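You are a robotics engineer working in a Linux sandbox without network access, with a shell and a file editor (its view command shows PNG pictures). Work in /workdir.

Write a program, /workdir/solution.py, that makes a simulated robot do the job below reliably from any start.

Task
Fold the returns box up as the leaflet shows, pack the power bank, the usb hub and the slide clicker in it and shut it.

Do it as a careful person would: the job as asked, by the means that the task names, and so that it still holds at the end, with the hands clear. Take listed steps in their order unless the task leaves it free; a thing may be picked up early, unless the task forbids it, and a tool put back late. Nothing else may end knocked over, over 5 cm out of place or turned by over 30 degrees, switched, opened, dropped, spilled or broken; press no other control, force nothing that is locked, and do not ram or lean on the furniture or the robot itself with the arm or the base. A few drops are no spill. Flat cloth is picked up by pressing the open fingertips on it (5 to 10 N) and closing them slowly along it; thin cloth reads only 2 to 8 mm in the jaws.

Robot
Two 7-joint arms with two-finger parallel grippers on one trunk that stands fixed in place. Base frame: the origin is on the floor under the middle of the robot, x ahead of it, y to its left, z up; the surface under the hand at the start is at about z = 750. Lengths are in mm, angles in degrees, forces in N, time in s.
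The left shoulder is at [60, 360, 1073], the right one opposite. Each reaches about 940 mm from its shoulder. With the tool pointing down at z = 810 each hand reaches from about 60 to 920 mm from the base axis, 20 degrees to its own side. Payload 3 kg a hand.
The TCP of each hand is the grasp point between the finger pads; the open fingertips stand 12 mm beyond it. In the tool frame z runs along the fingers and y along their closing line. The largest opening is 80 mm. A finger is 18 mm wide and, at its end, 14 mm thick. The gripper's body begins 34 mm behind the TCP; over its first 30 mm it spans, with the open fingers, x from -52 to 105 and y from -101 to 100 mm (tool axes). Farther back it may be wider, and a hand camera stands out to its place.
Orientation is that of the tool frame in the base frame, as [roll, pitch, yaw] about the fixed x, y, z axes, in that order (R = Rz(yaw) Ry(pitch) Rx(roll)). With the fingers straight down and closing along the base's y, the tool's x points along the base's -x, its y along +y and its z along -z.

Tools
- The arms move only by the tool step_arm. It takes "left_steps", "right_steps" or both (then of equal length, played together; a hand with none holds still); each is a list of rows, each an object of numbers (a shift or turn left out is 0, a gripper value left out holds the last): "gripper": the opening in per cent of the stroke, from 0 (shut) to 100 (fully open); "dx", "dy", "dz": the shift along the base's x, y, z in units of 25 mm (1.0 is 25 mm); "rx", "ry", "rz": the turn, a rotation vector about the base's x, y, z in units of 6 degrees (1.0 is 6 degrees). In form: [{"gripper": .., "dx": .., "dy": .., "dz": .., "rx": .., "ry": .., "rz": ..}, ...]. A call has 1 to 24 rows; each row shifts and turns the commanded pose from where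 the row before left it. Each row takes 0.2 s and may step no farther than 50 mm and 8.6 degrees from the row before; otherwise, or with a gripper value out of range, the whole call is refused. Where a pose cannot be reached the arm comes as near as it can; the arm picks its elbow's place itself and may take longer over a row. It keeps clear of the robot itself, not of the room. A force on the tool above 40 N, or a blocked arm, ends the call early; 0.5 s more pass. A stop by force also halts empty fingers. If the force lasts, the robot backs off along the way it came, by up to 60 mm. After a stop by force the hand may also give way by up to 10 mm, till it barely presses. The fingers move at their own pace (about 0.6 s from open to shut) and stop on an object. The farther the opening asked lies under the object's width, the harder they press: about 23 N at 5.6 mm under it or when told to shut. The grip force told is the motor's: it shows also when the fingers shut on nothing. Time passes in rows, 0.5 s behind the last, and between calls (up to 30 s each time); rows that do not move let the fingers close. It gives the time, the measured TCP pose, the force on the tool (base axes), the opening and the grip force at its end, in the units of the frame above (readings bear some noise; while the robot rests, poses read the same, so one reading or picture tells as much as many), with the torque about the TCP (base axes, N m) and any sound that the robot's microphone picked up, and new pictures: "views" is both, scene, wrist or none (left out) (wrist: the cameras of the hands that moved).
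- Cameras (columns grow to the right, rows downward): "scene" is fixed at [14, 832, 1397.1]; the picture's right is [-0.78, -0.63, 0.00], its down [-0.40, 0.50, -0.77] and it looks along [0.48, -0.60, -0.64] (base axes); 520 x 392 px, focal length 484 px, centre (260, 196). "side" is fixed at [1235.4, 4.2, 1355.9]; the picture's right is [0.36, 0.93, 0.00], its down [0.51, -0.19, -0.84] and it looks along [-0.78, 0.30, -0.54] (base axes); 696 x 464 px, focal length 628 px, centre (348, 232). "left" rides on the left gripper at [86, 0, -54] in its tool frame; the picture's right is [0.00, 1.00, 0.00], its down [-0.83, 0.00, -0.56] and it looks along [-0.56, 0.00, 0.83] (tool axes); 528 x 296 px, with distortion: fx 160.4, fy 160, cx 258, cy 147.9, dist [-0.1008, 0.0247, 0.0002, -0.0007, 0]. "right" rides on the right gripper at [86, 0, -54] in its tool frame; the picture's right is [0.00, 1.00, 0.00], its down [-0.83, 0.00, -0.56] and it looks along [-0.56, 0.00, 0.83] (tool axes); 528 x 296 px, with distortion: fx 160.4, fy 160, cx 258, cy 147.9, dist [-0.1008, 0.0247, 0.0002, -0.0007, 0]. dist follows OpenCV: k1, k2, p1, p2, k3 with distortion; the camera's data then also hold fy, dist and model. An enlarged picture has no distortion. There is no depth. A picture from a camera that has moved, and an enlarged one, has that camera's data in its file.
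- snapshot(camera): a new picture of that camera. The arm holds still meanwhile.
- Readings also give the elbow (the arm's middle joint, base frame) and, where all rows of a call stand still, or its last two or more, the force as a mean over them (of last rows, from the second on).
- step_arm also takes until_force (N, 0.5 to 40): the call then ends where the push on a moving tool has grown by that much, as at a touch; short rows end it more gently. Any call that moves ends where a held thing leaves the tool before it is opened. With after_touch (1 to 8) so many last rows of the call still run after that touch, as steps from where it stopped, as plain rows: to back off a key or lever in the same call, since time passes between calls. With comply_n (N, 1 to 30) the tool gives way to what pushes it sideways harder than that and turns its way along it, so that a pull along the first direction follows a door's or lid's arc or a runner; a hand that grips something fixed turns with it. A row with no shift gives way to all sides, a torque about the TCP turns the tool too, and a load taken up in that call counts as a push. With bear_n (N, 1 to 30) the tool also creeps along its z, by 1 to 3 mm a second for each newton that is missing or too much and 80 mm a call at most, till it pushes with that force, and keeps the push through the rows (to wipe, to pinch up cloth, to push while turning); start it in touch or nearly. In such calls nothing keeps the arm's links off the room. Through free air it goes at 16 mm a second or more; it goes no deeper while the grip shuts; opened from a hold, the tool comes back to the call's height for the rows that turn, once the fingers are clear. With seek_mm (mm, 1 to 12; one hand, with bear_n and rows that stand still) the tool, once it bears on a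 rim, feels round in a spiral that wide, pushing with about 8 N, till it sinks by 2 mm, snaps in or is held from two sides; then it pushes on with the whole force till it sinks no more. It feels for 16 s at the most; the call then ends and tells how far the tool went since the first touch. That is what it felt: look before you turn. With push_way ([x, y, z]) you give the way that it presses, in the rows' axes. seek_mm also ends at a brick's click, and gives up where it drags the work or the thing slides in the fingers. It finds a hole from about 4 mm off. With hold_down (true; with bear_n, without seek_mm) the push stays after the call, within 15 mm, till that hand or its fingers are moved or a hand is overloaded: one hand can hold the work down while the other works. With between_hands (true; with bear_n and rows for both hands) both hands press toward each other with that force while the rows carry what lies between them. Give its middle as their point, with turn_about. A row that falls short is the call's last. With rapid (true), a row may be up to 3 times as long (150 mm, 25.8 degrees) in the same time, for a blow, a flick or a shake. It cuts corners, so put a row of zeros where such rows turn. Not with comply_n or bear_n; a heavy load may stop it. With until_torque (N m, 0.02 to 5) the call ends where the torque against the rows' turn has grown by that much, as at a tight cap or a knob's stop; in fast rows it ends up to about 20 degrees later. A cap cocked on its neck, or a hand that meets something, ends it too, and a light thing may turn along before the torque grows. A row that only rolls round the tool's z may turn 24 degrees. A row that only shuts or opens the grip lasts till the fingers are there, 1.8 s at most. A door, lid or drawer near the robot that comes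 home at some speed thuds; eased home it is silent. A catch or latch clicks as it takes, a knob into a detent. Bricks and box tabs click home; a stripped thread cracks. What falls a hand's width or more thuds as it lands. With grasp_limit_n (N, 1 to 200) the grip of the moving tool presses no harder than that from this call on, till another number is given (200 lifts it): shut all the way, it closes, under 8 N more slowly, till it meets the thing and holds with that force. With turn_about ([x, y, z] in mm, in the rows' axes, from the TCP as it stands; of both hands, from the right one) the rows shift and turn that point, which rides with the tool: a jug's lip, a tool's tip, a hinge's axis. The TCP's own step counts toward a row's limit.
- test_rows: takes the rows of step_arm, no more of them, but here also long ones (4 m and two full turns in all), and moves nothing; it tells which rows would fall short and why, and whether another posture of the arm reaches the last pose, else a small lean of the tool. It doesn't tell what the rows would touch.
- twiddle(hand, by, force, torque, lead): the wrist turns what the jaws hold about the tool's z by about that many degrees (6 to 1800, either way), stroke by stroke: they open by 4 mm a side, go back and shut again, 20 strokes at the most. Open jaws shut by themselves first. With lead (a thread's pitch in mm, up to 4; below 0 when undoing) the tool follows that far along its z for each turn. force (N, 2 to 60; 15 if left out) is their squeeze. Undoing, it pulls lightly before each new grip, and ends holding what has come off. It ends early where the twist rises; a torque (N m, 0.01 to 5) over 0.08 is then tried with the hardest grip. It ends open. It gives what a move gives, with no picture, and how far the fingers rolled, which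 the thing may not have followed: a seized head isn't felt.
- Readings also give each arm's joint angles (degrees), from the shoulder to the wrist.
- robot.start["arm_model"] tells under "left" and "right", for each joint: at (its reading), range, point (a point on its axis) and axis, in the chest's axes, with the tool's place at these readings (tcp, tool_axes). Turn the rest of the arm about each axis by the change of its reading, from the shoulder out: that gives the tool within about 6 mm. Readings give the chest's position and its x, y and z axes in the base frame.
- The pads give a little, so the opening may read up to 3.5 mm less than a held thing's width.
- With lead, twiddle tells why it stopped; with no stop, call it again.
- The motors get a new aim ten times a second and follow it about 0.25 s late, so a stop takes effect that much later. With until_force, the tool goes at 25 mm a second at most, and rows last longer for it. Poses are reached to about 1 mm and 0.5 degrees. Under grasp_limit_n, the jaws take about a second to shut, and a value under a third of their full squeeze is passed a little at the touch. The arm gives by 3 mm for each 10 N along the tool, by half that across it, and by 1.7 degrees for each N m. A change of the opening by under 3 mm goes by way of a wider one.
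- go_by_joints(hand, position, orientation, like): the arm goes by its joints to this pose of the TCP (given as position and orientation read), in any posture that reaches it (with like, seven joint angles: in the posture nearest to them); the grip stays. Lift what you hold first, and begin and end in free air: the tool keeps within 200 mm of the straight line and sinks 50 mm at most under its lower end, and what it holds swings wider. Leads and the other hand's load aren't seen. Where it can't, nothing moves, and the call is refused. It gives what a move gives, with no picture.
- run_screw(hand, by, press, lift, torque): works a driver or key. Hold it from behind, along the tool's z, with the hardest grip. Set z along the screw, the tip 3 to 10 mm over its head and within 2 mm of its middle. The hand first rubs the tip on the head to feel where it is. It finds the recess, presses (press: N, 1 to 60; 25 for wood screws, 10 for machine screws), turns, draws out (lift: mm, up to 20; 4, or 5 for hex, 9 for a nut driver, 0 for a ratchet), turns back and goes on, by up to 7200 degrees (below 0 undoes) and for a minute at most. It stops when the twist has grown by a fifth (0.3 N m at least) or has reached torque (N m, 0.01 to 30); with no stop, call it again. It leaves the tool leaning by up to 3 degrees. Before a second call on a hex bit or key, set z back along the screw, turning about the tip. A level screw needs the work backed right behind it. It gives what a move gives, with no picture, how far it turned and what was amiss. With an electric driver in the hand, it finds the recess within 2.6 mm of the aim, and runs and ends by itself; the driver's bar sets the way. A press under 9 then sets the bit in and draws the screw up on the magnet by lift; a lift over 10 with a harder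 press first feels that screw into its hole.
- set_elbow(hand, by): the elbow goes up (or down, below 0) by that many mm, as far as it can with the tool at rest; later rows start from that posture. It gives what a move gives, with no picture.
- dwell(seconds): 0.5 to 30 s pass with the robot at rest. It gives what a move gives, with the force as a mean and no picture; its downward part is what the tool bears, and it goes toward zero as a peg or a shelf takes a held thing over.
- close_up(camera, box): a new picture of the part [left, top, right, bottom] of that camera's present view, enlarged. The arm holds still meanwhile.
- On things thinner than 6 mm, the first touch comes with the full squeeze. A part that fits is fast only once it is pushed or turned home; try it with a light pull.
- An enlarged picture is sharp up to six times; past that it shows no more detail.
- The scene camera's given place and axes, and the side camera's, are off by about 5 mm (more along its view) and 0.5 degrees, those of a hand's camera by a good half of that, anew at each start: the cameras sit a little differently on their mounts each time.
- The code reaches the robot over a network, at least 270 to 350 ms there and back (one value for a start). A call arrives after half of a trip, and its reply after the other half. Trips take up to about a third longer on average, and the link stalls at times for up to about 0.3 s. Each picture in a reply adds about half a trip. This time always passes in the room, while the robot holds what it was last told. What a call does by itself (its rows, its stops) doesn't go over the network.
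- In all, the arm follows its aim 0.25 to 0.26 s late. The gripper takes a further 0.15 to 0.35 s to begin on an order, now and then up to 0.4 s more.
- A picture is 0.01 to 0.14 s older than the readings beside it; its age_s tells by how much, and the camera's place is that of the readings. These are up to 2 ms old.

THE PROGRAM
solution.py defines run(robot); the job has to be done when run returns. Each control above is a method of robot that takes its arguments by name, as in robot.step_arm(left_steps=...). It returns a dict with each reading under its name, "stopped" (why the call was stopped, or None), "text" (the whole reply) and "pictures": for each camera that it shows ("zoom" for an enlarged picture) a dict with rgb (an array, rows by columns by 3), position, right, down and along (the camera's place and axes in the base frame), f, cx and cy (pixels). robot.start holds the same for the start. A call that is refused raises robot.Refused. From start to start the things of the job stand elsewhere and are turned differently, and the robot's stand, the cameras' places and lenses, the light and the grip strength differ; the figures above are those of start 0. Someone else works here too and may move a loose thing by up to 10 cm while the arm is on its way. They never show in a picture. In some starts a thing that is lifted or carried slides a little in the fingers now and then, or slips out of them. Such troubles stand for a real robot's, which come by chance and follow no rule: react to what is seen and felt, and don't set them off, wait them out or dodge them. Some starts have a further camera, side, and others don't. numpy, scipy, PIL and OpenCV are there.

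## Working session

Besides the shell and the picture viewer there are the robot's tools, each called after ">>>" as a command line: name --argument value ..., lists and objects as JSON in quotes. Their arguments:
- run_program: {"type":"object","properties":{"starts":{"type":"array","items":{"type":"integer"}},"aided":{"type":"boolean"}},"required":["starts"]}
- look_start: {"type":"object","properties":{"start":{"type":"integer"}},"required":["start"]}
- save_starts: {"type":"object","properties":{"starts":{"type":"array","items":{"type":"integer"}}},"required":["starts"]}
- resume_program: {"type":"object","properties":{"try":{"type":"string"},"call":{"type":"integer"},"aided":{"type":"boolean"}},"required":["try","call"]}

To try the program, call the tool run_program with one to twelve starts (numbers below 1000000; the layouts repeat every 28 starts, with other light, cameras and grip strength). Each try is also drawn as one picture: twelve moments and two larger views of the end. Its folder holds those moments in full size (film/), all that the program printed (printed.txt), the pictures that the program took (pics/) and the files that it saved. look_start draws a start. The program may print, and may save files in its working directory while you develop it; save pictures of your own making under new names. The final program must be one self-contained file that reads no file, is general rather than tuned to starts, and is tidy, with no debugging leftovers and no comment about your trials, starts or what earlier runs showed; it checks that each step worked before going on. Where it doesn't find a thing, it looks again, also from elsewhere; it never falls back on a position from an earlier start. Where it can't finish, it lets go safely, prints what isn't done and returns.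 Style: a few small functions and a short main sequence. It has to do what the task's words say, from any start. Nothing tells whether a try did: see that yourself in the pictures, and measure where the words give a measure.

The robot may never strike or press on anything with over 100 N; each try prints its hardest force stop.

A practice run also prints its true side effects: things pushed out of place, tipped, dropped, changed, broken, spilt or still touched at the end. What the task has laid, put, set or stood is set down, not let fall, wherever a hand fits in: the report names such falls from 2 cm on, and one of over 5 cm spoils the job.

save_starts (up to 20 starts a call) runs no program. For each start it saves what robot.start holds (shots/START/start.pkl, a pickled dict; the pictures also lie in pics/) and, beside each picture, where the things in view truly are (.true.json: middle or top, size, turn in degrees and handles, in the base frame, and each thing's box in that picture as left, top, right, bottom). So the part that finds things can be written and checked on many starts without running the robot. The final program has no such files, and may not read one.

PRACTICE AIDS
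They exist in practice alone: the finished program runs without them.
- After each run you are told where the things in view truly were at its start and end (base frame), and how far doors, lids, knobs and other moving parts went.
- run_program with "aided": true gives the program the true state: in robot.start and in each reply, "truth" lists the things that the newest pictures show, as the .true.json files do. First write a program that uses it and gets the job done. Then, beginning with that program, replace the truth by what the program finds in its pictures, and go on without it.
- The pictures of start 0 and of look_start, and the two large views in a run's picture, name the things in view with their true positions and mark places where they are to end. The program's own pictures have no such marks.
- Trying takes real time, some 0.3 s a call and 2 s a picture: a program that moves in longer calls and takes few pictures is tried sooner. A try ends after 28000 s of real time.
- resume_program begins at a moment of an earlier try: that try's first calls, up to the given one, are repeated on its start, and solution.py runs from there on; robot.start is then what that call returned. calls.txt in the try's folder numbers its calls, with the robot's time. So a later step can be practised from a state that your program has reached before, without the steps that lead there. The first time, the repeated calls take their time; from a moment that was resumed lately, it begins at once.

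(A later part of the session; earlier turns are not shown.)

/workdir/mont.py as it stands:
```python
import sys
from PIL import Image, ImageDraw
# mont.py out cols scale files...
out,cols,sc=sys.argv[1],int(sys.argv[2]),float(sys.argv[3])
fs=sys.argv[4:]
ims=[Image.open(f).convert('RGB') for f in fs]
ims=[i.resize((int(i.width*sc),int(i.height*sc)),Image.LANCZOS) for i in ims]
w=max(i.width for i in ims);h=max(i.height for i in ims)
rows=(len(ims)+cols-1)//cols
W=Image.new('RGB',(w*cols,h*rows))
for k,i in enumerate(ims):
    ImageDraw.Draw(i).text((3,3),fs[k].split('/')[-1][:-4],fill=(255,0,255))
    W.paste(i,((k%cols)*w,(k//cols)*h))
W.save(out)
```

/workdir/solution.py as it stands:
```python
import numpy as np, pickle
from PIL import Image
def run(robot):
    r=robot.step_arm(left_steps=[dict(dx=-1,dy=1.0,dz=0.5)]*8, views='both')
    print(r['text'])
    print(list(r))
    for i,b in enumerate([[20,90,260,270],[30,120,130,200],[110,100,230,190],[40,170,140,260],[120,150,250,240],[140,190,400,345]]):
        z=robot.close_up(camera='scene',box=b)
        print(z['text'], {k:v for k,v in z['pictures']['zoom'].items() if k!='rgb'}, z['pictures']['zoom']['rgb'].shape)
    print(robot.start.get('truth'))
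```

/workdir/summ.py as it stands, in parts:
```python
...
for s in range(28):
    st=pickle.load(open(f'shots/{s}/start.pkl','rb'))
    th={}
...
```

View /workdir/runs/003_start5/film.png

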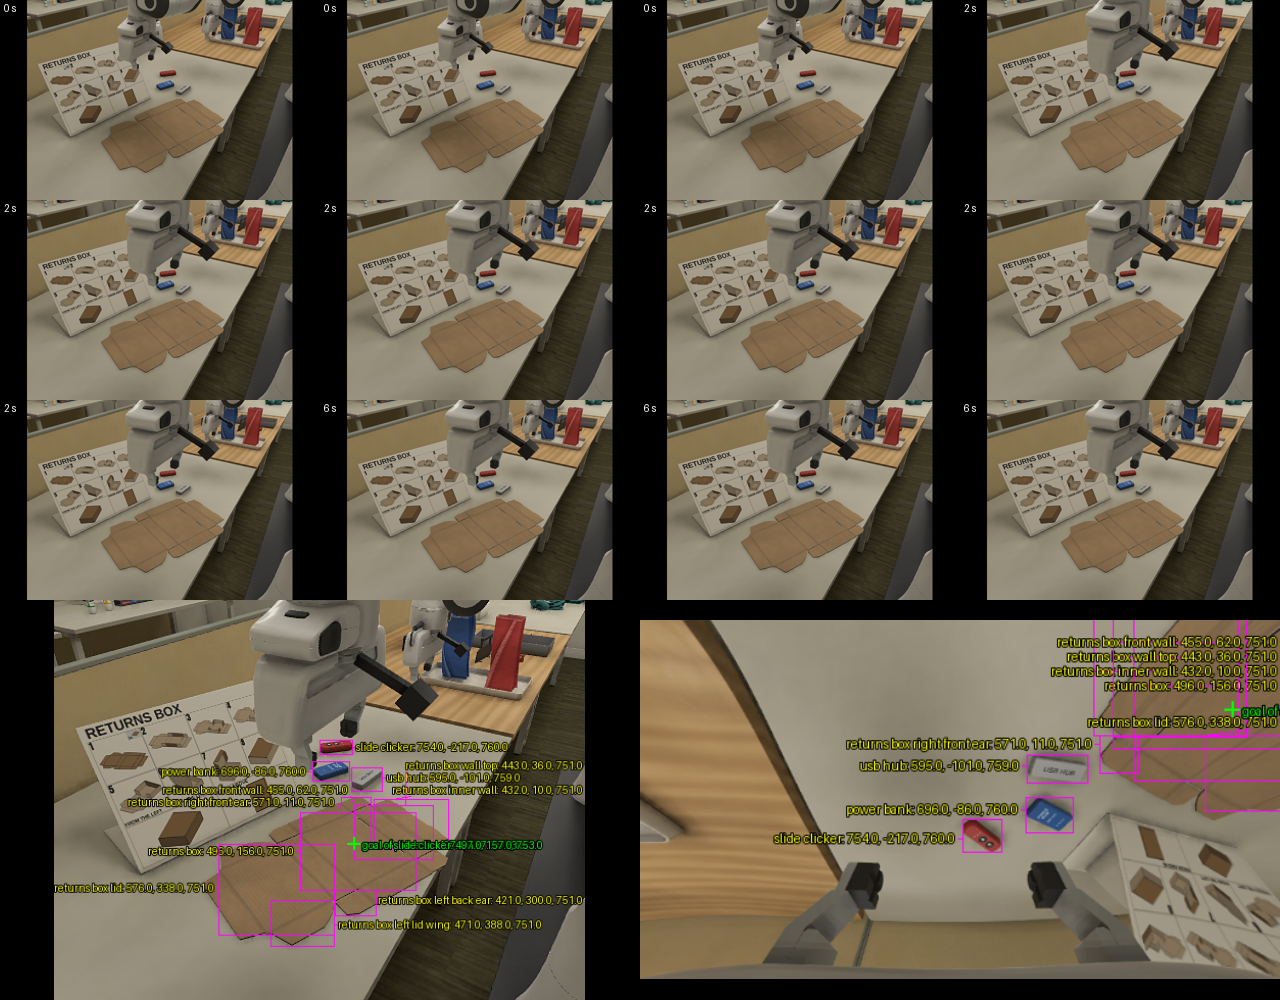

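```bash
cd /workdir && mkdir -p dev && cat > dev/lib0.py <<'E'
import numpy as np, pickle, math, cv2
from scipy.spatial.transform import Rotation as Rot
np.set_printoptions(precision=1, suppress=True, linewidth=200)
def A(*x): return np.array(x,float)
def unit(v):
    v=np.asarray(v,float); return v/np.linalg.norm(v)
def rot(axis,deg): return Rot.from_rotvec(unit(axis)*np.radians(deg)).as_matrix()
X,Y,Z=np.eye(3)
DOWN=np.diag([-1.,1,-1])
def tool(z,y):
    z=unit(z); y=unit(np.asarray(y,float)-np.dot(y,z)*z); return np.column_stack([np.cross(y,z),y,z])
class Bot:
    def __init__(s,robot):
        s.r=robot; s.last=robot.start; s.cmd={}; s.truth={}; s.n=0
        s.take(robot.start)
        for h in('left','right'): s.sync(h)
    def take(s,r):
        if 'left_position' in r: s.last=r
        for t in r.get('truth') or []: s.truth[t['name'].replace('returns box ','')]=t
        return r
    def pos(s,h): return np.array(s.last[h+'_position'],float)
    def ori(s,h): return Rot.from_euler('xyz',s.last[h+'_orientation'],degrees=True).as_matrix()
    def force(s,h): return np.array(s.last[h+'_wrist_force'],float)
    def sync(s,h): s.cmd[h]=(s.pos(h),s.ori(h))
    def rows(s,h,way):
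        p,R=s.cmd[h]; out=[]
        for w in way:
            q,S=w[0],w[1]
            d=(q-p)/25; r=np.degrees(Rot.from_matrix(S@R.T).as_rotvec())/6
            row=dict(dx=d[0],dy=d[1],dz=d[2],rx=r[0],ry=r[1],rz=r[2])
            if len(w)>2 and w[2] is not None: row['gripper']=min(100,max(0,w[2]/0.8))
            out.append({k:float(v) for k,v in row.items()}); p,R=q,S
        return out
    def interp(s,a,b,n):
        r=Rot.from_matrix(b[1]@a[1].T).as_rotvec()
        g=b[2] if len(b)>2 else None
        return [(a[0]+(b[0]-a[0])*k/n,Rot.from_rotvec(r*k/n).as_matrix()@a[1],g) for k in range(1,n+1)]
    def count(s,a,b,mm,deg):
        return max(1,math.ceil(np.linalg.norm(b[0]-a[0])/mm),math.ceil(np.degrees(Rot.from_matrix(b[1]@a[1].T).magnitude())/deg))
    def go(s,left=None,right=None,mm=40,deg=8,hold=0,**kw):
        ways={h:([w] if isinstance(w,tuple) else list(w)) for h,w in(('left',left),('right',right)) if w is not None}
        n=max(len(w) for w in ways.values())
        cur={h:s.cmd[h] for h in ways}; full={h:[] for h in ways}
        for k in range(n):
            nx={h:w[min(k,len(w)-1)] for h,w in ways.items()}
            m=max(s.count(cur[h],nx[h],mm,deg) for h in ways)
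            for h in ways: full[h]+=s.interp(cur[h],nx[h],m)
            cur=nx
        for h in ways: full[h]+=[full[h][-1]]*hold
        N=len(next(iter(full.values())))
        views=kw.pop('views',None)
        for i in range(0,N,24):
            a={h+'_steps':s.rows(h,full[h][i:i+24]) for h in ways}
            if views and i+24>=N: a['views']=views
            r=s.take(s.r.step_arm(**a,**kw))
            for h in ways: s.cmd[h]=full[h][i:i+24][-1][:2]
            if r['stopped']:
                print('STOPPED',r['stopped'])
                for h in ways: s.sync(h)
                break
        return r
    def show(s,tag='',hands=('left','right'),F=None):
        o=[]
        for h in hands:
            p,f,e=s.pos(h),s.force(h),s.pos(h)-s.cmd[h][0]
            if F is not None: p,f,e=F.loc(p),F.R.T@f,F.R.T@e
            o.append(f"{h[0]} p{p} e{e} f{f} o{s.last[h+'_opening']} g{s.last[h+'_grasp_force']}")
        extra=[l for l in s.last['text'].split('\n') if not l.startswith(('left_','right_','chest','clock','left joints','right joints'))]
        print(tag,s.last['clock'],' | '.join(o),extra or '')
    def snap(s,cam):
        r=s.take(s.r.snapshot(camera=cam)); s.fresh=r.get('truth'); return r['pictures'][cam]
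    def zoom(s,cam,box):
        r=s.take(s.r.close_up(camera=cam,box=[int(v) for v in box])); s.fresh=r.get('truth'); return r['pictures']['zoom']
    def angles(s,tag=''):
        print(tag,{t['name'][12:]:t['now'] for t in s.fresh or [] if 'now' in t and abs(t['now'])>0.4}, [(t['centre'],t['yaw'],t['tilt']) for t in s.fresh or [] if t['name']=='returns box'])
class Frame:
    def __init__(s,x,y,yaw,z=750.): s.o=A(x,y,z); s.yaw=yaw; s.R=rot(Z,yaw)
    def p(s,*u): return s.o+s.R@np.array(u,float).reshape(3)
    def loc(s,p): return (np.asarray(p)-s.o)@s.R
    def pose(s,u,R,g=None): return (s.p(u),s.R@R,g)
def project(pic,P):
    d=np.atleast_2d(P)-pic['position']
    z=d@pic['along']; x=d@pic['right']/z; y=d@pic['down']/z
    if 'dist' in pic:
        k1,k2,p1,p2,k3=pic['dist']; r2=x*x+y*y; g=1+r2*(k1+r2*(k2+r2*k3))
        x,y=x*g+2*p1*x*y+p2*(r2+2*x*x),y*g+p1*(r2+2*y*y)+2*p2*x*y
    return np.stack([pic['cx']+pic['f']*x,pic['cy']+pic.get('fy',pic['f'])*y],-1)
def true_frame(b):
    T=b.truth; c=A(*T['returns box']['centre'][:2])
    if 'lid' in T and abs(T['lid']['now'])<2 and abs(T['back wall']['now'])<2:
        d=A(*T['lid']['centre'][:2])-c; yaw=np.degrees(np.arctan2(d[1],d[0]))-90
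    else: yaw=T['returns box']['yaw']
    return Frame(c[0],c[1],yaw)
E
cat > mk.sh <<'E'
#!/bin/bash
cat "$@" > /workdir/solution.py && python3 -m py_compile /workdir/solution.py
E
chmod +x mk.sh
cat > dev/e1.py <<'E'
def run(robot):
    b=Bot(robot); F=true_frame(b); print(F.o,F.yaw)
    # camera straight down
    Rc=rot(Y,34.2)@DOWN
    print(Rc@A(-.563,0,.827))
    for v in(-100,60,220):
        p=F.p(0,v,330)-Rc@A(86,0,-54)
        b.go(left=(p,Rc),hold=2); b.show('look')
        b.zoom('left',[264-140,148-85,264+140,148+85])
    # look at the right hand's fingers
    b.go(left=(A(480,330,1000),DOWN),right=(A(500,-50,900),DOWN,40),hold=2)
    Rl=tool([0,-1,-0.1],[1,0,0]); Rl=Rl if Rl[2,0]>0 else tool([0,-1,-0.1],[-1,0,0])
    print(Rl)
    b.show('a')
    for k in range(3):
        b.go(left=(b.cmd['left'][0],DOWN)); b.show('still')
    b.go(right=(A(500,-50,790),DOWN,40),hold=2)
    r=b.go(right=(A(500,-50,755),DOWN,40),mm=3,until_force=4); b.show('touch'); print(r['text'])
    b.go(right=(b.cmd['right'][0],DOWN),hold=2);b.show('after')
    b.go(right=(b.cmd['right'][0]-3*Z,DOWN),hold=2);b.show('press3')
    b.go(right=(b.cmd['right'][0],DOWN),hold=2);b.show('stay')
    b.go(right=(b.cmd['right'][0],DOWN),hold=2);b.show('stay')
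    b.go(right=(b.cmd['right'][0]+3*Z,DOWN),hold=2);b.show('rel3')
    for cam in('side','scene'):
        pic=robot.start['pictures'][cam]
        c=project(pic,b.pos('right')+10*Z)[0]
        b.zoom(cam,[c[0]-60,c[1]-45,c[0]+60,c[1]+45])
    b.zoom('right',[264-80,150,264+80,250])
E
./mk.sh dev/lib0.py dev/e1.py
```

```text
(no output)
```

>>> run_program --starts '[8]' --aided true

```text
start 8: the program ran to its end; ended at 26 s after 20 calls; force stops 0; side effects: power bank is still touched; picture: runs/004_start8/film.png
truly, at the start (base frame, mm): returns box middle [704.0, 194.0, 751.0], turned -1.0 degrees; power bank middle [481.0, -118.0, 760.0], turned 20.0 degrees; returns box inside top [704.0, 196.0, 753.0], turned -1.0 degrees; usb hub middle [605.0, -81.0, 759.0], turned -60.0 degrees; slide clicker middle [799.0, -72.0, 760.0], turned 72.0 degrees; returns box left back ear middle [579.0, 298.0, 751.0], turned to 0.0 degrees (shut 90.0, open 0.0); returns box left lid wing middle [591.0, 398.0, 751.0], turned to 0.0 degrees (shut 90.0, open 0.0); returns box back wall middle [706.0, 296.0, 751.0], turned to -0.0 degrees (shut 90.0, open 0.0); returns box lid middle [707.0, 393.0, 751.0], turned to 0.0 degrees (shut 90.0, open 0.0); returns box left side middle [577.0, 196.0, 751.0], turned to 0.0 degrees (shut 90.0, open 0.0); returns box lid flap middle [709.0, 486.0, 751.0], turned to 0.0 degrees (shut 90.0, open 0.0); returns box right lid wing middle [824.0, 395.0, 751.0], turned to 0.0 degrees (shut 90.0, open 0.0); returns box left front ear middle [576.0, 93.0, 751.0], turned to -0.0 degrees (shut 90.0, open 0.0); returns box right back ear middle [833.0, 294.0, 751.0], turned to 0.0 degrees (shut 90.0, open 0.0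); returns box front wall middle [703.0, 92.0, 751.0], turned to -0.0 degrees (shut 90.0, open 0.0); returns box inner wall middle [702.0, 35.0, 751.0], turned to -0.0 degrees (shut 90.0, open 0.0)
truly, at the end (base frame, mm): returns box middle [704.0, 194.0, 751.0], turned -1.0 degrees; power bank middle [481.0, -118.0, 760.0], turned 20.0 degrees; returns box inside top [704.0, 196.0, 753.0], turned -1.0 degrees; usb hub middle [605.0, -81.0, 759.0], turned -60.0 degrees; slide clicker middle [799.0, -72.0, 760.0], turned 72.0 degrees; returns box left front ear middle [576.0, 93.0, 751.0], turned to -0.0 degrees (shut 90.0, open 0.0); returns box inner wall middle [702.0, 35.0, 751.0], turned to -0.0 degrees (shut 90.0, open 0.0); returns box wall top middle [702.0, 63.0, 751.0], turned to -0.0 degrees (shut 90.0, open 0.0); returns box front wall middle [703.0, 92.0, 751.0], turned to -0.0 degrees (shut 90.0, open 0.0); returns box left side middle [577.0, 196.0, 751.0], turned to 0.0 degrees (shut 90.0, open 0.0); returns box left lid wing middle [591.0, 398.0, 751.0], turned to 0.0 degrees (shut 90.0, open 0.0); returns box left back ear middle [579.0, 298.0, 751.0], turned to 0.0 degrees (shut 90.0, open 0.0); returns box lid middle [707.0, 393.0, 751.0], turned to 0.0 degrees (shut 90.0, open 0.0); returns box right front ear middle [830.0, 90.0, 751.0], turned to -0.0 degrees (shut 90.0, open 0.0); returns box back wall middle [706.0, 296.0, 751.0], turned to -0.0 degrees (shut 90.0, open 0.0); returns box lid flap middle [709.0, 486.0, 751.0], turned to 0.0 degrees (shut 90.0, open 0.0)
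truly, parts that move: returns box left back ear turns from 90 (shut) to 0 (open) degrees: 0 at the start, 0 to 0 on the way, 0 at the end; returns box left lid wing turns from 90 (shut) to 0 (open) degrees: 0 at the start, 0 to 0 on the way, 0 at the end; returns box back wall turns from 90 (shut) to 0 (open) degrees: -0 at the start, -0 to -0 on the way, -0 at the end; returns box lid turns from 90 (shut) to 0 (open) degrees: 0 at the start, 0 to 0 on the way, 0 at the end; returns box left side turns from 90 (shut) to 0 (open) degrees: 0 at the start, 0 to 0 on the way, 0 at the end; returns box lid flap turns from 90 (shut) to 0 (open) degrees: 0 at the start, 0 to 0 on the way, 0 at the end; returns box right lid wing turns from 90 (shut) to 0 (open) degrees: 0 at the start, 0 to 0 on the way, 0 at the end; returns box left front ear turns from 90 (shut) to 0 (open) degrees: -0 at the start, -0 to -0 on the way, -0 at the end
372.4 1003.3] e[-28.7  42.4   3.3] f[-0.5 -0.5  0. ] o79.8 g0.1 | r p[500.8 -48.5 899.1] e[ 0.8  1.5 -0.9] f[ 0.1 -0.1 -0.1] o39.9 g0.0 
still 14.0 l p[ 451.3  372.4 1003.2] e[-28.7  42.4   3.2] f[-0.1  0.2 -0.6] o79.8 g0.1 | r p[500.8 -48.5 899.1] e[ 0.8  1.5 -0.9] f[0.1 0.7 0.5] o39.9 g0.1 
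STOPPED stopped in row 5 (right hand): the force on the tool changed by as much as was asked; the commanded pose now lies on the row's line, as far along as the tool got
touch 17.5 l p[ 451.1  372.5 1003.3] e[-28.9  42.5   3.3] f[ 0.9 -0.1  0.8] o79.8 g0.0 | r p[499.7 -48.8 782.2] e[0. 0. 0.] f[-0.3 -0.6 -0.8] o39.9 g0.1 ["stopped in row 5 (right hand): the force on the tool changed by as much as was asked; the commanded pose now lies on the row's line, as far along as the tool got"]
clock: 17.5
left_position: [451.1, 372.5, 1003.3]
left_orientation: [-179.9, 6.0, -179.9]
left_wrist_force: [0.9, -0.1, 0.8]
left_wrist_torque: [0.01, 0.02, 0.03]
left_opening: 79.8
left_grasp_force: 0.0
left_joint angles: [-5.3, -25.2, 3.6, 156.8, 2.8, 42.3, -3.9]
left_elbow: [-0.2, 349.6, 1394.2]
right_position: [499.7, -48.8, 782.2]
right_orientation: [-179.9, 0.0, -180.0]
right_wrist_force: [-0.3, -0.6, -0.8]
right_wrist_torque: [-0.02, 0.0, -0.01]
right_opening: 39.9
right_grasp_force: 0.1
right_joint angles: [25.8, 29.2, 8.4, 128.0, -10.4, 23.5, 42.7]
right_elbow: [259.9, -248.8, 1306.4]
right joints allow a turn about the tool's z of: [120.0, -290.0]
chest position: [0.0, -0.0, 1073.0]
chest axes: [[1.0, 0.0, 0.0], [0.0, 1.0, 0.0], [0.0, 0.0, 1.0]]
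stopped in row 5 (right hand): the force on the tool changed by as much as was asked; the commanded pose now lies on the row's line, as far along as the tool got
after 18.9 l p[ 451.1  372.5 1003.3] e[-28.9  42.5   3.3] f[0.  0.3 1. ] o79.8 g0.0 | r p[499.2 -49.4 782.1] e[-0.5 -0.6 -0.1] f[0.9 0.5 0.2] o39.9 g0.1 
press3 20.4 l p[ 451.   372.5 1003.3] e[-29.   42.5   3.3] f[ 1.9  1.2 -0.2] o79.8 g0.1 | r p[499.5 -49.2 781.9] e[-0.2 -0.4  2.7] f[-0.7  0.7  5.9] o39.9 g0.1 
stay 21.8 l p[ 451.   372.5 1003.3] e[-29.   42.5   3.3] f[ 0.1 -0.5  0.7] o79.8 g0.0 | r p[499.5 -49.2 781.9] e[-0.2 -0.4  2.7] f[-1.6  0.7  5.6] o39.9 g0.2 
stay 23.2 l p[ 451.   372.5 1003.3] e[-29.   42.5   3.3] f[1.4 0.7 0. ] o79.8 g0.0 | r p[499.5 -49.2 781.9] e[-0.2 -0.4  2.7] f[-1.4 -0.5  6.2] o39.9 g0.1 
rel3 24.6 l p[ 451.1  372.5 1003.3] e[-28.9  42.5   3.3] f[-0.4  0.1  0.9] o79.8 g0.0 | r p[499.  -49.3 782. ] e[-0.7 -0.5 -0.2] f[ 0.2 -0.3  2.2] o39.9 g0.4
```

```bash
cd /workdir && head -20 runs/004_start8/printed.txt | cut -c1-600; cat > dev/rect.py <<'E'
import sys,json,numpy as np,cv2
exec(open('/workdir/dev/lib0.py').read())
def load(path):
    d=json.load(open(path[:-4]+'.json'))
    d={k:(np.array(v) if isinstance(v,list) else v) for k,v in d.items()}
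    d['rgb']=cv2.imread(path)[:,:,::-1].copy(); return d
def rectify(pic,F,u0,u1,v0,v1,s,z=3):
    U,V=np.meshgrid(np.arange(u0,u1,1/s),np.arange(v0,v1,1/s),indexing='ij')
    P=F.o+np.stack([U,V,np.full_like(U,z)],-1).reshape(-1,3)@F.R.T
    q=project(pic,P).reshape(*U.shape,2).astype(np.float32)
    return cv2.remap(pic['rgb'],q[...,0],q[...,1],cv2.INTER_CUBIC)
E
ls runs/004_start8/pics/*.png; python3 - <<'E'
exec(open('/workdir/dev/rect.py').read())
import glob
fs=sorted(glob.glob('runs/004_start8/pics/*zoom.png'))
F=Frame(704.3,194.3,-0.9)
ims=[rectify(load(f),F,-170,170,-210,330,3) for f in fs[:3]]
im=ims[0].copy(); im[:,(210-20)*3:]=ims[1][:,(210-20)*3:]; im[:,(210+140)*3:]=ims[2][:,(210+140)*3:]
for u in range(-150,151,50):
    for v in range(-200,321,50):
        cv2.drawMarker(im,((v+210)*3,(u+170)*3),(0,0,255),cv2.MARKER_CROSS,8)
        if u==0: cv2.putText(im,str(v),((v+210)*3,(u+170)*3-5),0,.5,(0,0,255))
cv2.imwrite('v/a.png',im[:,:,::-1])
E
python3 mont.py v/b.png 3 1 $(ls runs/004_start8/pics/*zoom.png | tail -3)
```

```text
[704. 194. 750.] -0.8636900445995792
[ 0.  0. -1.]
look 2.6 l p[713.9 136.4 990.9] e[-29.4  42.4   3.9] f[-0.1 -0.2  0.9] o79.8 g0.0 | r p[ 632.4 -202.9 1050.9] e[-0.1 -0.4  0. ] f[-1.1 -0.1  0.1] o79.9 g0.0 ['left hand out of reach, approached as far as the arm can: row 7 (row 7: the arm is stretched; short by 17.0 mm and 2.0 degrees)']
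look 5.1 l p[715.3 298.6 991.5] e[-30.4  44.6   4.5] f[ 0.5 -0.4 -1.2] o79.8 g0.1 | r p[ 632.8 -202.2 1050.8] e[ 0.3  0.3 -0.1] f[ 0.2 -0.2  0. ] o79.9 g0.1 
look 7.6 l p[719.3 456.  989.8] e[-28.8  42.    2.8] f[ 0.4 -0.1 -0.1] o79.8 g0.2 | r p[ 632.7 -202.  1050.7] e[ 0.2  0.5 -0.2] f[0.1 0.  0.2] o79.9 g0.0 
[[ 0.  -1.   0. ]
 [-0.1  0.  -1. ]
 [ 1.   0.  -0.1]]
a 11.0 l p[ 451.1  372.3 1003.1] e[-28.9  42.3   3.1] f[ 0.  -0.3 -0.4] o79.8 g0.1 | r p[500.7 -48.4 899. ] e[ 0.7  1.6 -1. ] f[ 1.3  0.6 -0.4] o39.9 g0.2 
still 12.0 l p[ 451.3  372.4 1003.2] e[-28.7  42.4   3.2] f[-0.1  0.3  1. ] o79.8 g0.1 | r p[500.8 -48.5 899.1] e[ 0.8  1.5 -0.9] f[-0.4 -0.9  0.7] o39.9 g0.0 
still 13.0 l p[ 451.3  372.4 1003.3] e[-28.7  42.4   3.3] f[-0.5 -0.5  0. ] o79.8 g0.1 | r p[500.8 -48.5 899.1] e[ 0.8  1.5 -0.9] f[ 0.1 -0.1 -0.1] o39.9 g0.0 
still 14.0 l p[ 451.3  372.4 1003.2] e[-28.7  42.4   3.2] f[-0.1  0.2 -0.6] o79.8 g0.1 | r p[500.8 -48.5 899.1] e[ 0.8  1.5 -0.9] f[0.1 0.7 0.5] o39.9 g0.1 
STOPPED stopped in row 5 (right hand): the force on the tool changed by as much as was asked; the commanded pose now lies on the row's line, as far along as the tool got
touch 17.5 l p[ 451.1  372.5 1003.3] e[-28.9  42.5   3.3] f[ 0.9 -0.1  0.8] o79.8 g0.0 | r p[499.7 -48.8 782.2] e[0. 0. 0.] f[-0.3 -0.6 -0.8] o39.9 g0.1 ["stopped in row 5 (right hand): the force on the tool changed by as much as was asked; the commanded pose now lies on the row's line, as far along as the tool got"]
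clock: 17.5
left_position: [451.1, 372.5, 1003.3]
left_orientation: [-179.9, 6.0, -179.9]
left_wrist_force: [0.9, -0.1, 0.8]
left_wrist_torque: [0.01, 0.02, 0.03]
left_opening: 79.8
runs/004_start8/pics/000_left.png
runs/004_start8/pics/000_right.png
runs/004_start8/pics/000_scene.png
runs/004_start8/pics/000_side.png
runs/004_start8/pics/002_zoom.png
runs/004_start8/pics/005_zoom.png
runs/004_start8/pics/007_zoom.png
runs/004_start8/pics/022_zoom.png
runs/004_start8/pics/023_zoom.png
runs/004_start8/pics/024_zoom.png
```

View /workdir/v/a.png

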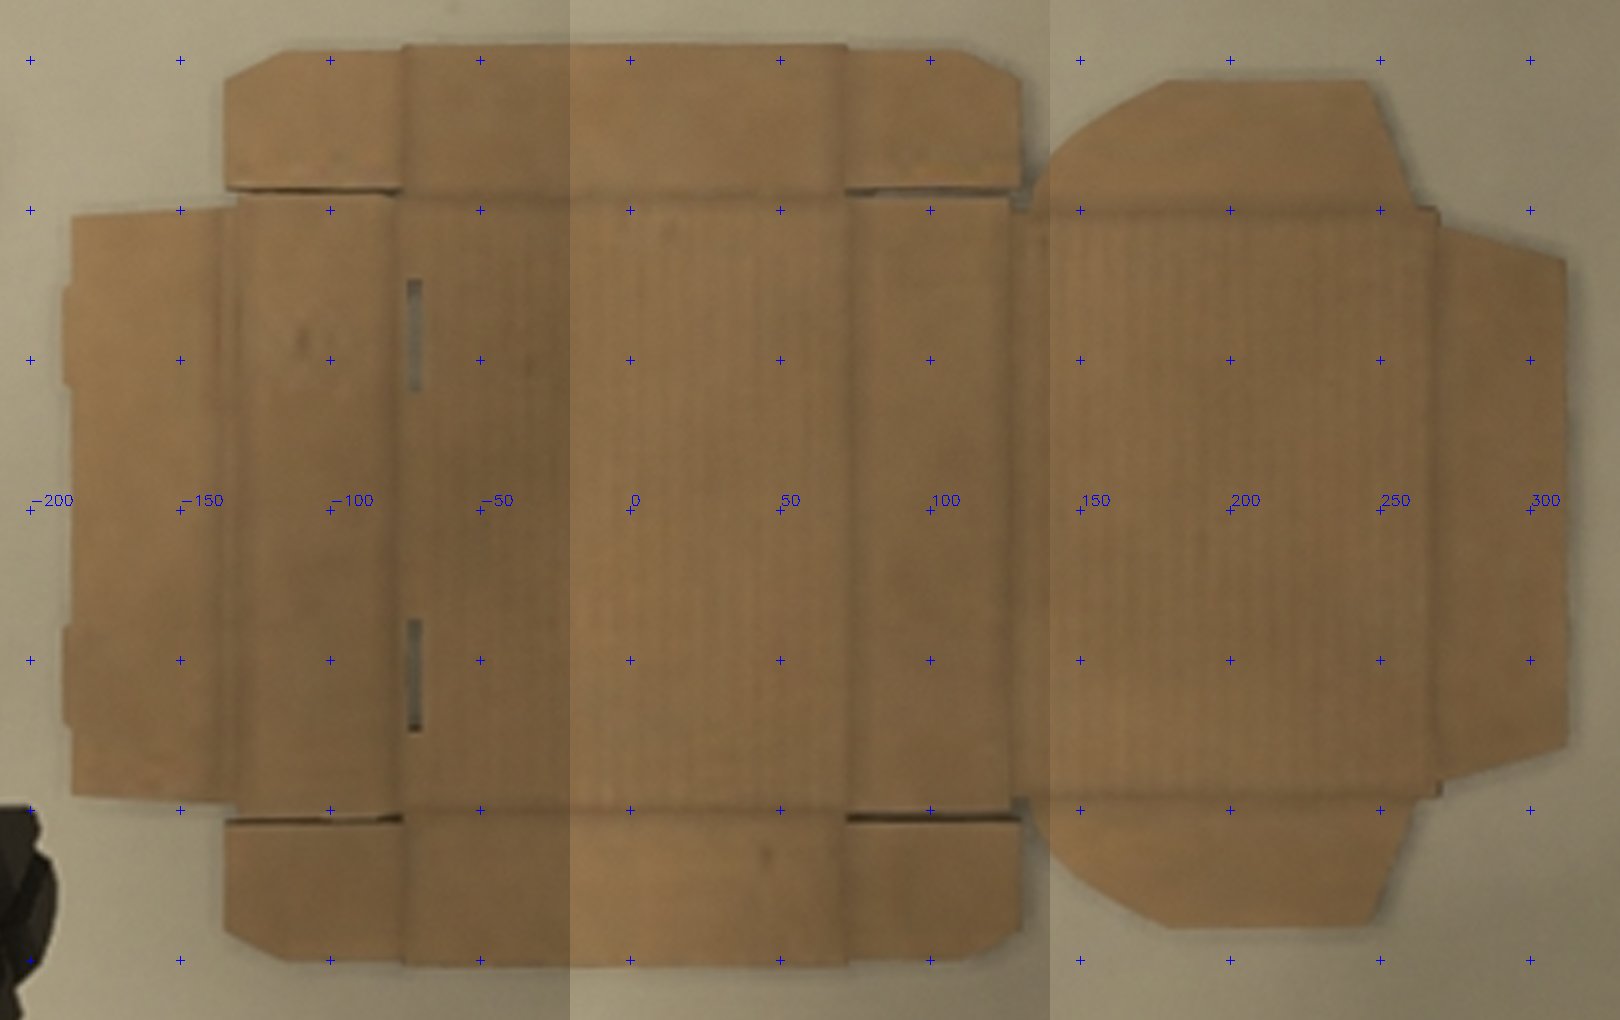

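View /workdir/v/b.png

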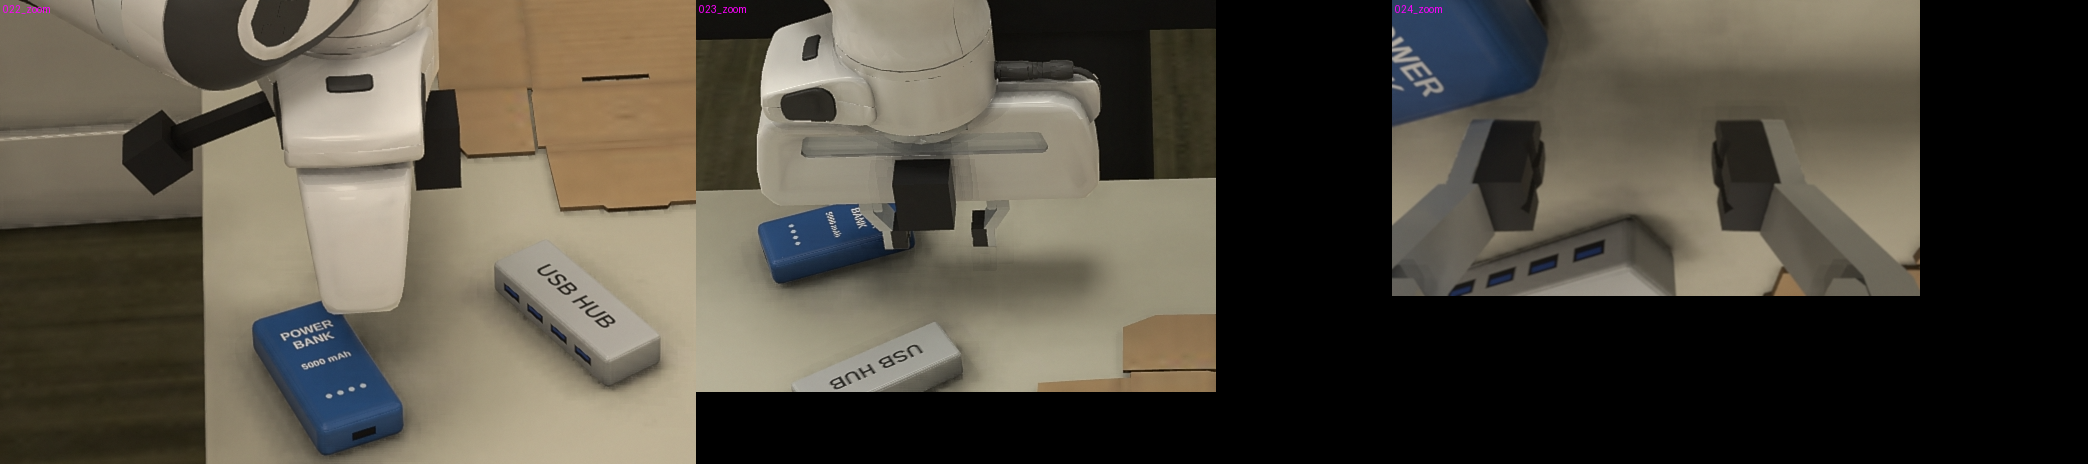

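```bash
cd /workdir && python3 - <<'E'
exec(open('/workdir/dev/rect.py').read())
F=Frame(0,0,0)
tiles=[]
for s in range(28):
    st=pickle.load(open(f'shots/{s}/start.pkl','rb'))
    im=rectify(st['pictures']['scene'],F,200,1200,-550,750,0.3,z=0)[::-1,::-1].copy()
    def px(x,y): return (int((750-y)*.3),int((1200-x)*.3))
    for x in(300,400,500,600,700,800,900,1000):
        cv2.line(im,px(x,750),px(x,700),(255,0,0)); cv2.putText(im,str(x),px(x,700),0,.3,(255,0,0))
        cv2.line(im,px(x,10),px(x,-10),(255,0,0))
    cv2.putText(im,str(s),(340,20),0,.7,(255,255,0),2)
    tiles.append(im)
tiles+= [tiles[0]*0]*2
cv2.imwrite('v/a.png',np.vstack([np.hstack(tiles[i*5:i*5+5]) for i in range(6)])[:,:,::-1])
E
```

```text
(no output)
```

View /workdir/v/a.png

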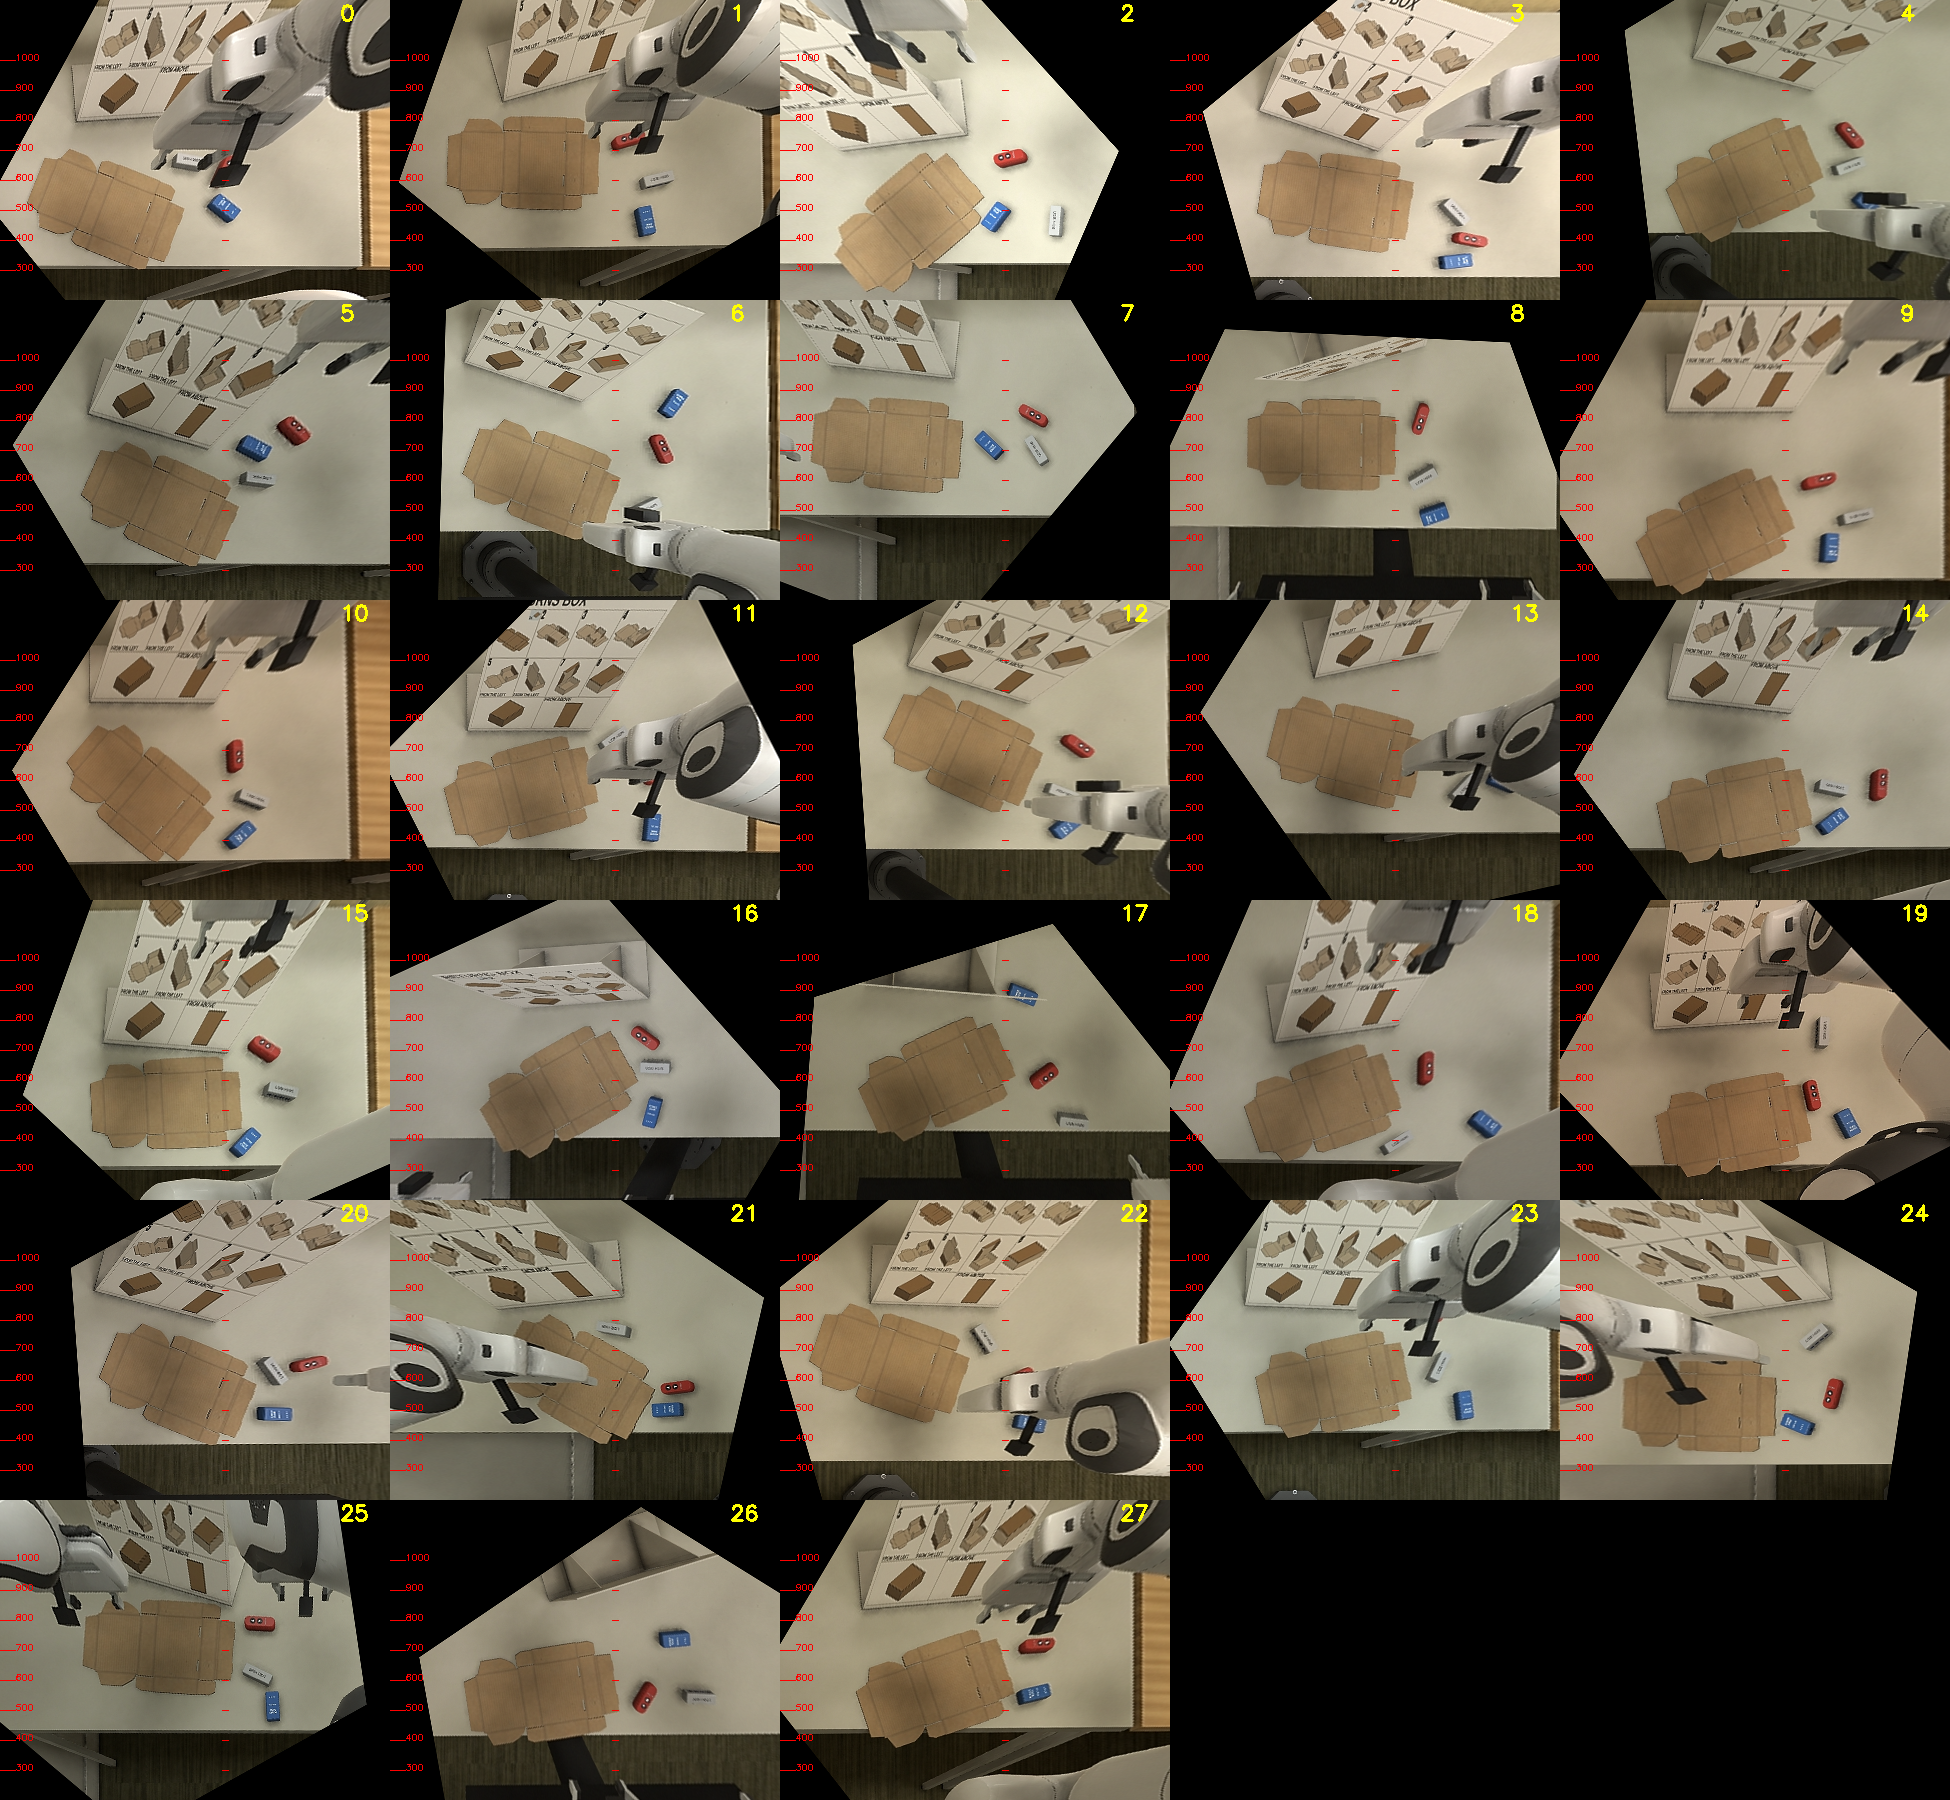

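```bash
cd /workdir && python3 - <<'E'
s=open('dev/lib0.py').read()
s=s.replace("""            if r['stopped']:
                print('STOPPED',r['stopped'])
""","""            if r['stopped'] or 'out of reach' in r['text']:
                if 'as much as was asked' not in r['text']: print('STOPPED',r['stopped'],[l for l in r['text'].split('\\n') if 'reach' in l])
""")
s=s.replace("""        print(tag,s.last['clock'],' | '.join(o),extra or '')""","""        extra=[l[:150] for l in extra if 'as much as was asked' not in l]
        print(tag,s.last['clock'],' | '.join(o),extra or '')""")
s+='''
def view(b,F,cam='scene',c=(0,0,20),r=170,tag=''):
    pic=b.cams[cam]
    q=project(pic,F.p(c))[0]; w=r*pic['f']/np.linalg.norm(F.p(c)-pic['position']); H,W=pic['rgb'].shape[:2]; h=w*H/W
    x0=min(max(0,q[0]-w),W-2*w); y0=min(max(0,q[1]-h),H-2*h)
    z=b.zoom(cam,[x0,y0,x0+2*w,y0+2*h]); b.angles(tag); return z
def H(yaw=0,lean=(0,0)):
    """hand pointing down, turned by yaw, its body leaning by (deg toward +u, deg toward +v)"""
    l=math.hypot(*lean)
    R=rot(Z,yaw)@DOWN
    return rot([-lean[1],lean[0],0],l)@R if l else R
def tip(F,u,R,g=None,off=(0,0,12)):
    return F.pose(A(*u)-R@A(*off),R,g)
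'''
s=s.replace("s.n=0\n","s.n=0; s.cams=dict(robot.start.get('pictures') or {})\n")
open('dev/lib0.py','w').write(s)
E
cat > dev/e2.py <<'E'
def run(robot):
    b=Bot(robot); F=true_frame(b); print(F.o,F.yaw)
    pickle.dump((F.o,F.yaw,{k:b.cams[k] for k in('scene','side')}),open('/tmp/st.pkl','wb'))
    Rr=H(90,(0,-15)); Rl=H(0)
    b.go(left=tip(F,(-165,25,150),Rl,0),right=tip(F,(30,-55,150),Rr,0),hold=1); b.show('over',F=F)
    b.go(left=tip(F,(-168,25,15),Rl,0),right=tip(F,(30,-55,20),Rr,0),hold=1); b.show('over',F=F)
    b.go(right=tip(F,(30,-55,-3),Rr,0),mm=3,until_force=4); b.show('touch',F=F)
    b.go(right=(b.cmd['right'][0]-6*Z,b.cmd['right'][1]),hold=2); b.show('press',F=F)
    b.go(left=tip(F,(-168,25,-3),Rl,0),mm=3,until_force=3); b.show('touch',F=F)
    z=F.loc(b.pos('left'))[2]-12+0.5
    b.go(left=tip(F,(-168,25,z),Rl,0),hold=2); b.show('up',F=F)
    b.go(left=tip(F,(-155,25,z),Rl,0),mm=1,until_force=3); b.show('edge',F=F)
    u=F.loc(b.pos('left'))[0]
    b.go(left=tip(F,(u+1,25,z),Rl,0),hold=3); b.show('edge+',F=F)
    view(b,F,c=(-100,0,20))
    L=-101.6-(u+9)-1
    arc=lambda a,r=L: tip(F,(-101.6-9-r*math.cos(math.radians(a)),25,z+r*math.sin(math.radians(a))),Rl,0)
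    for a0,a1 in((0,10),(10,20),(20,40)):
        b.go(left=[arc(a) for a in np.linspace(a0,a1,5)[1:]],hold=3); b.show(f'arc{a1}',F=F)
        view(b,F,c=(-100,0,20))
E
./mk.sh dev/lib0.py dev/e2.py
```

```text
(no output)
```

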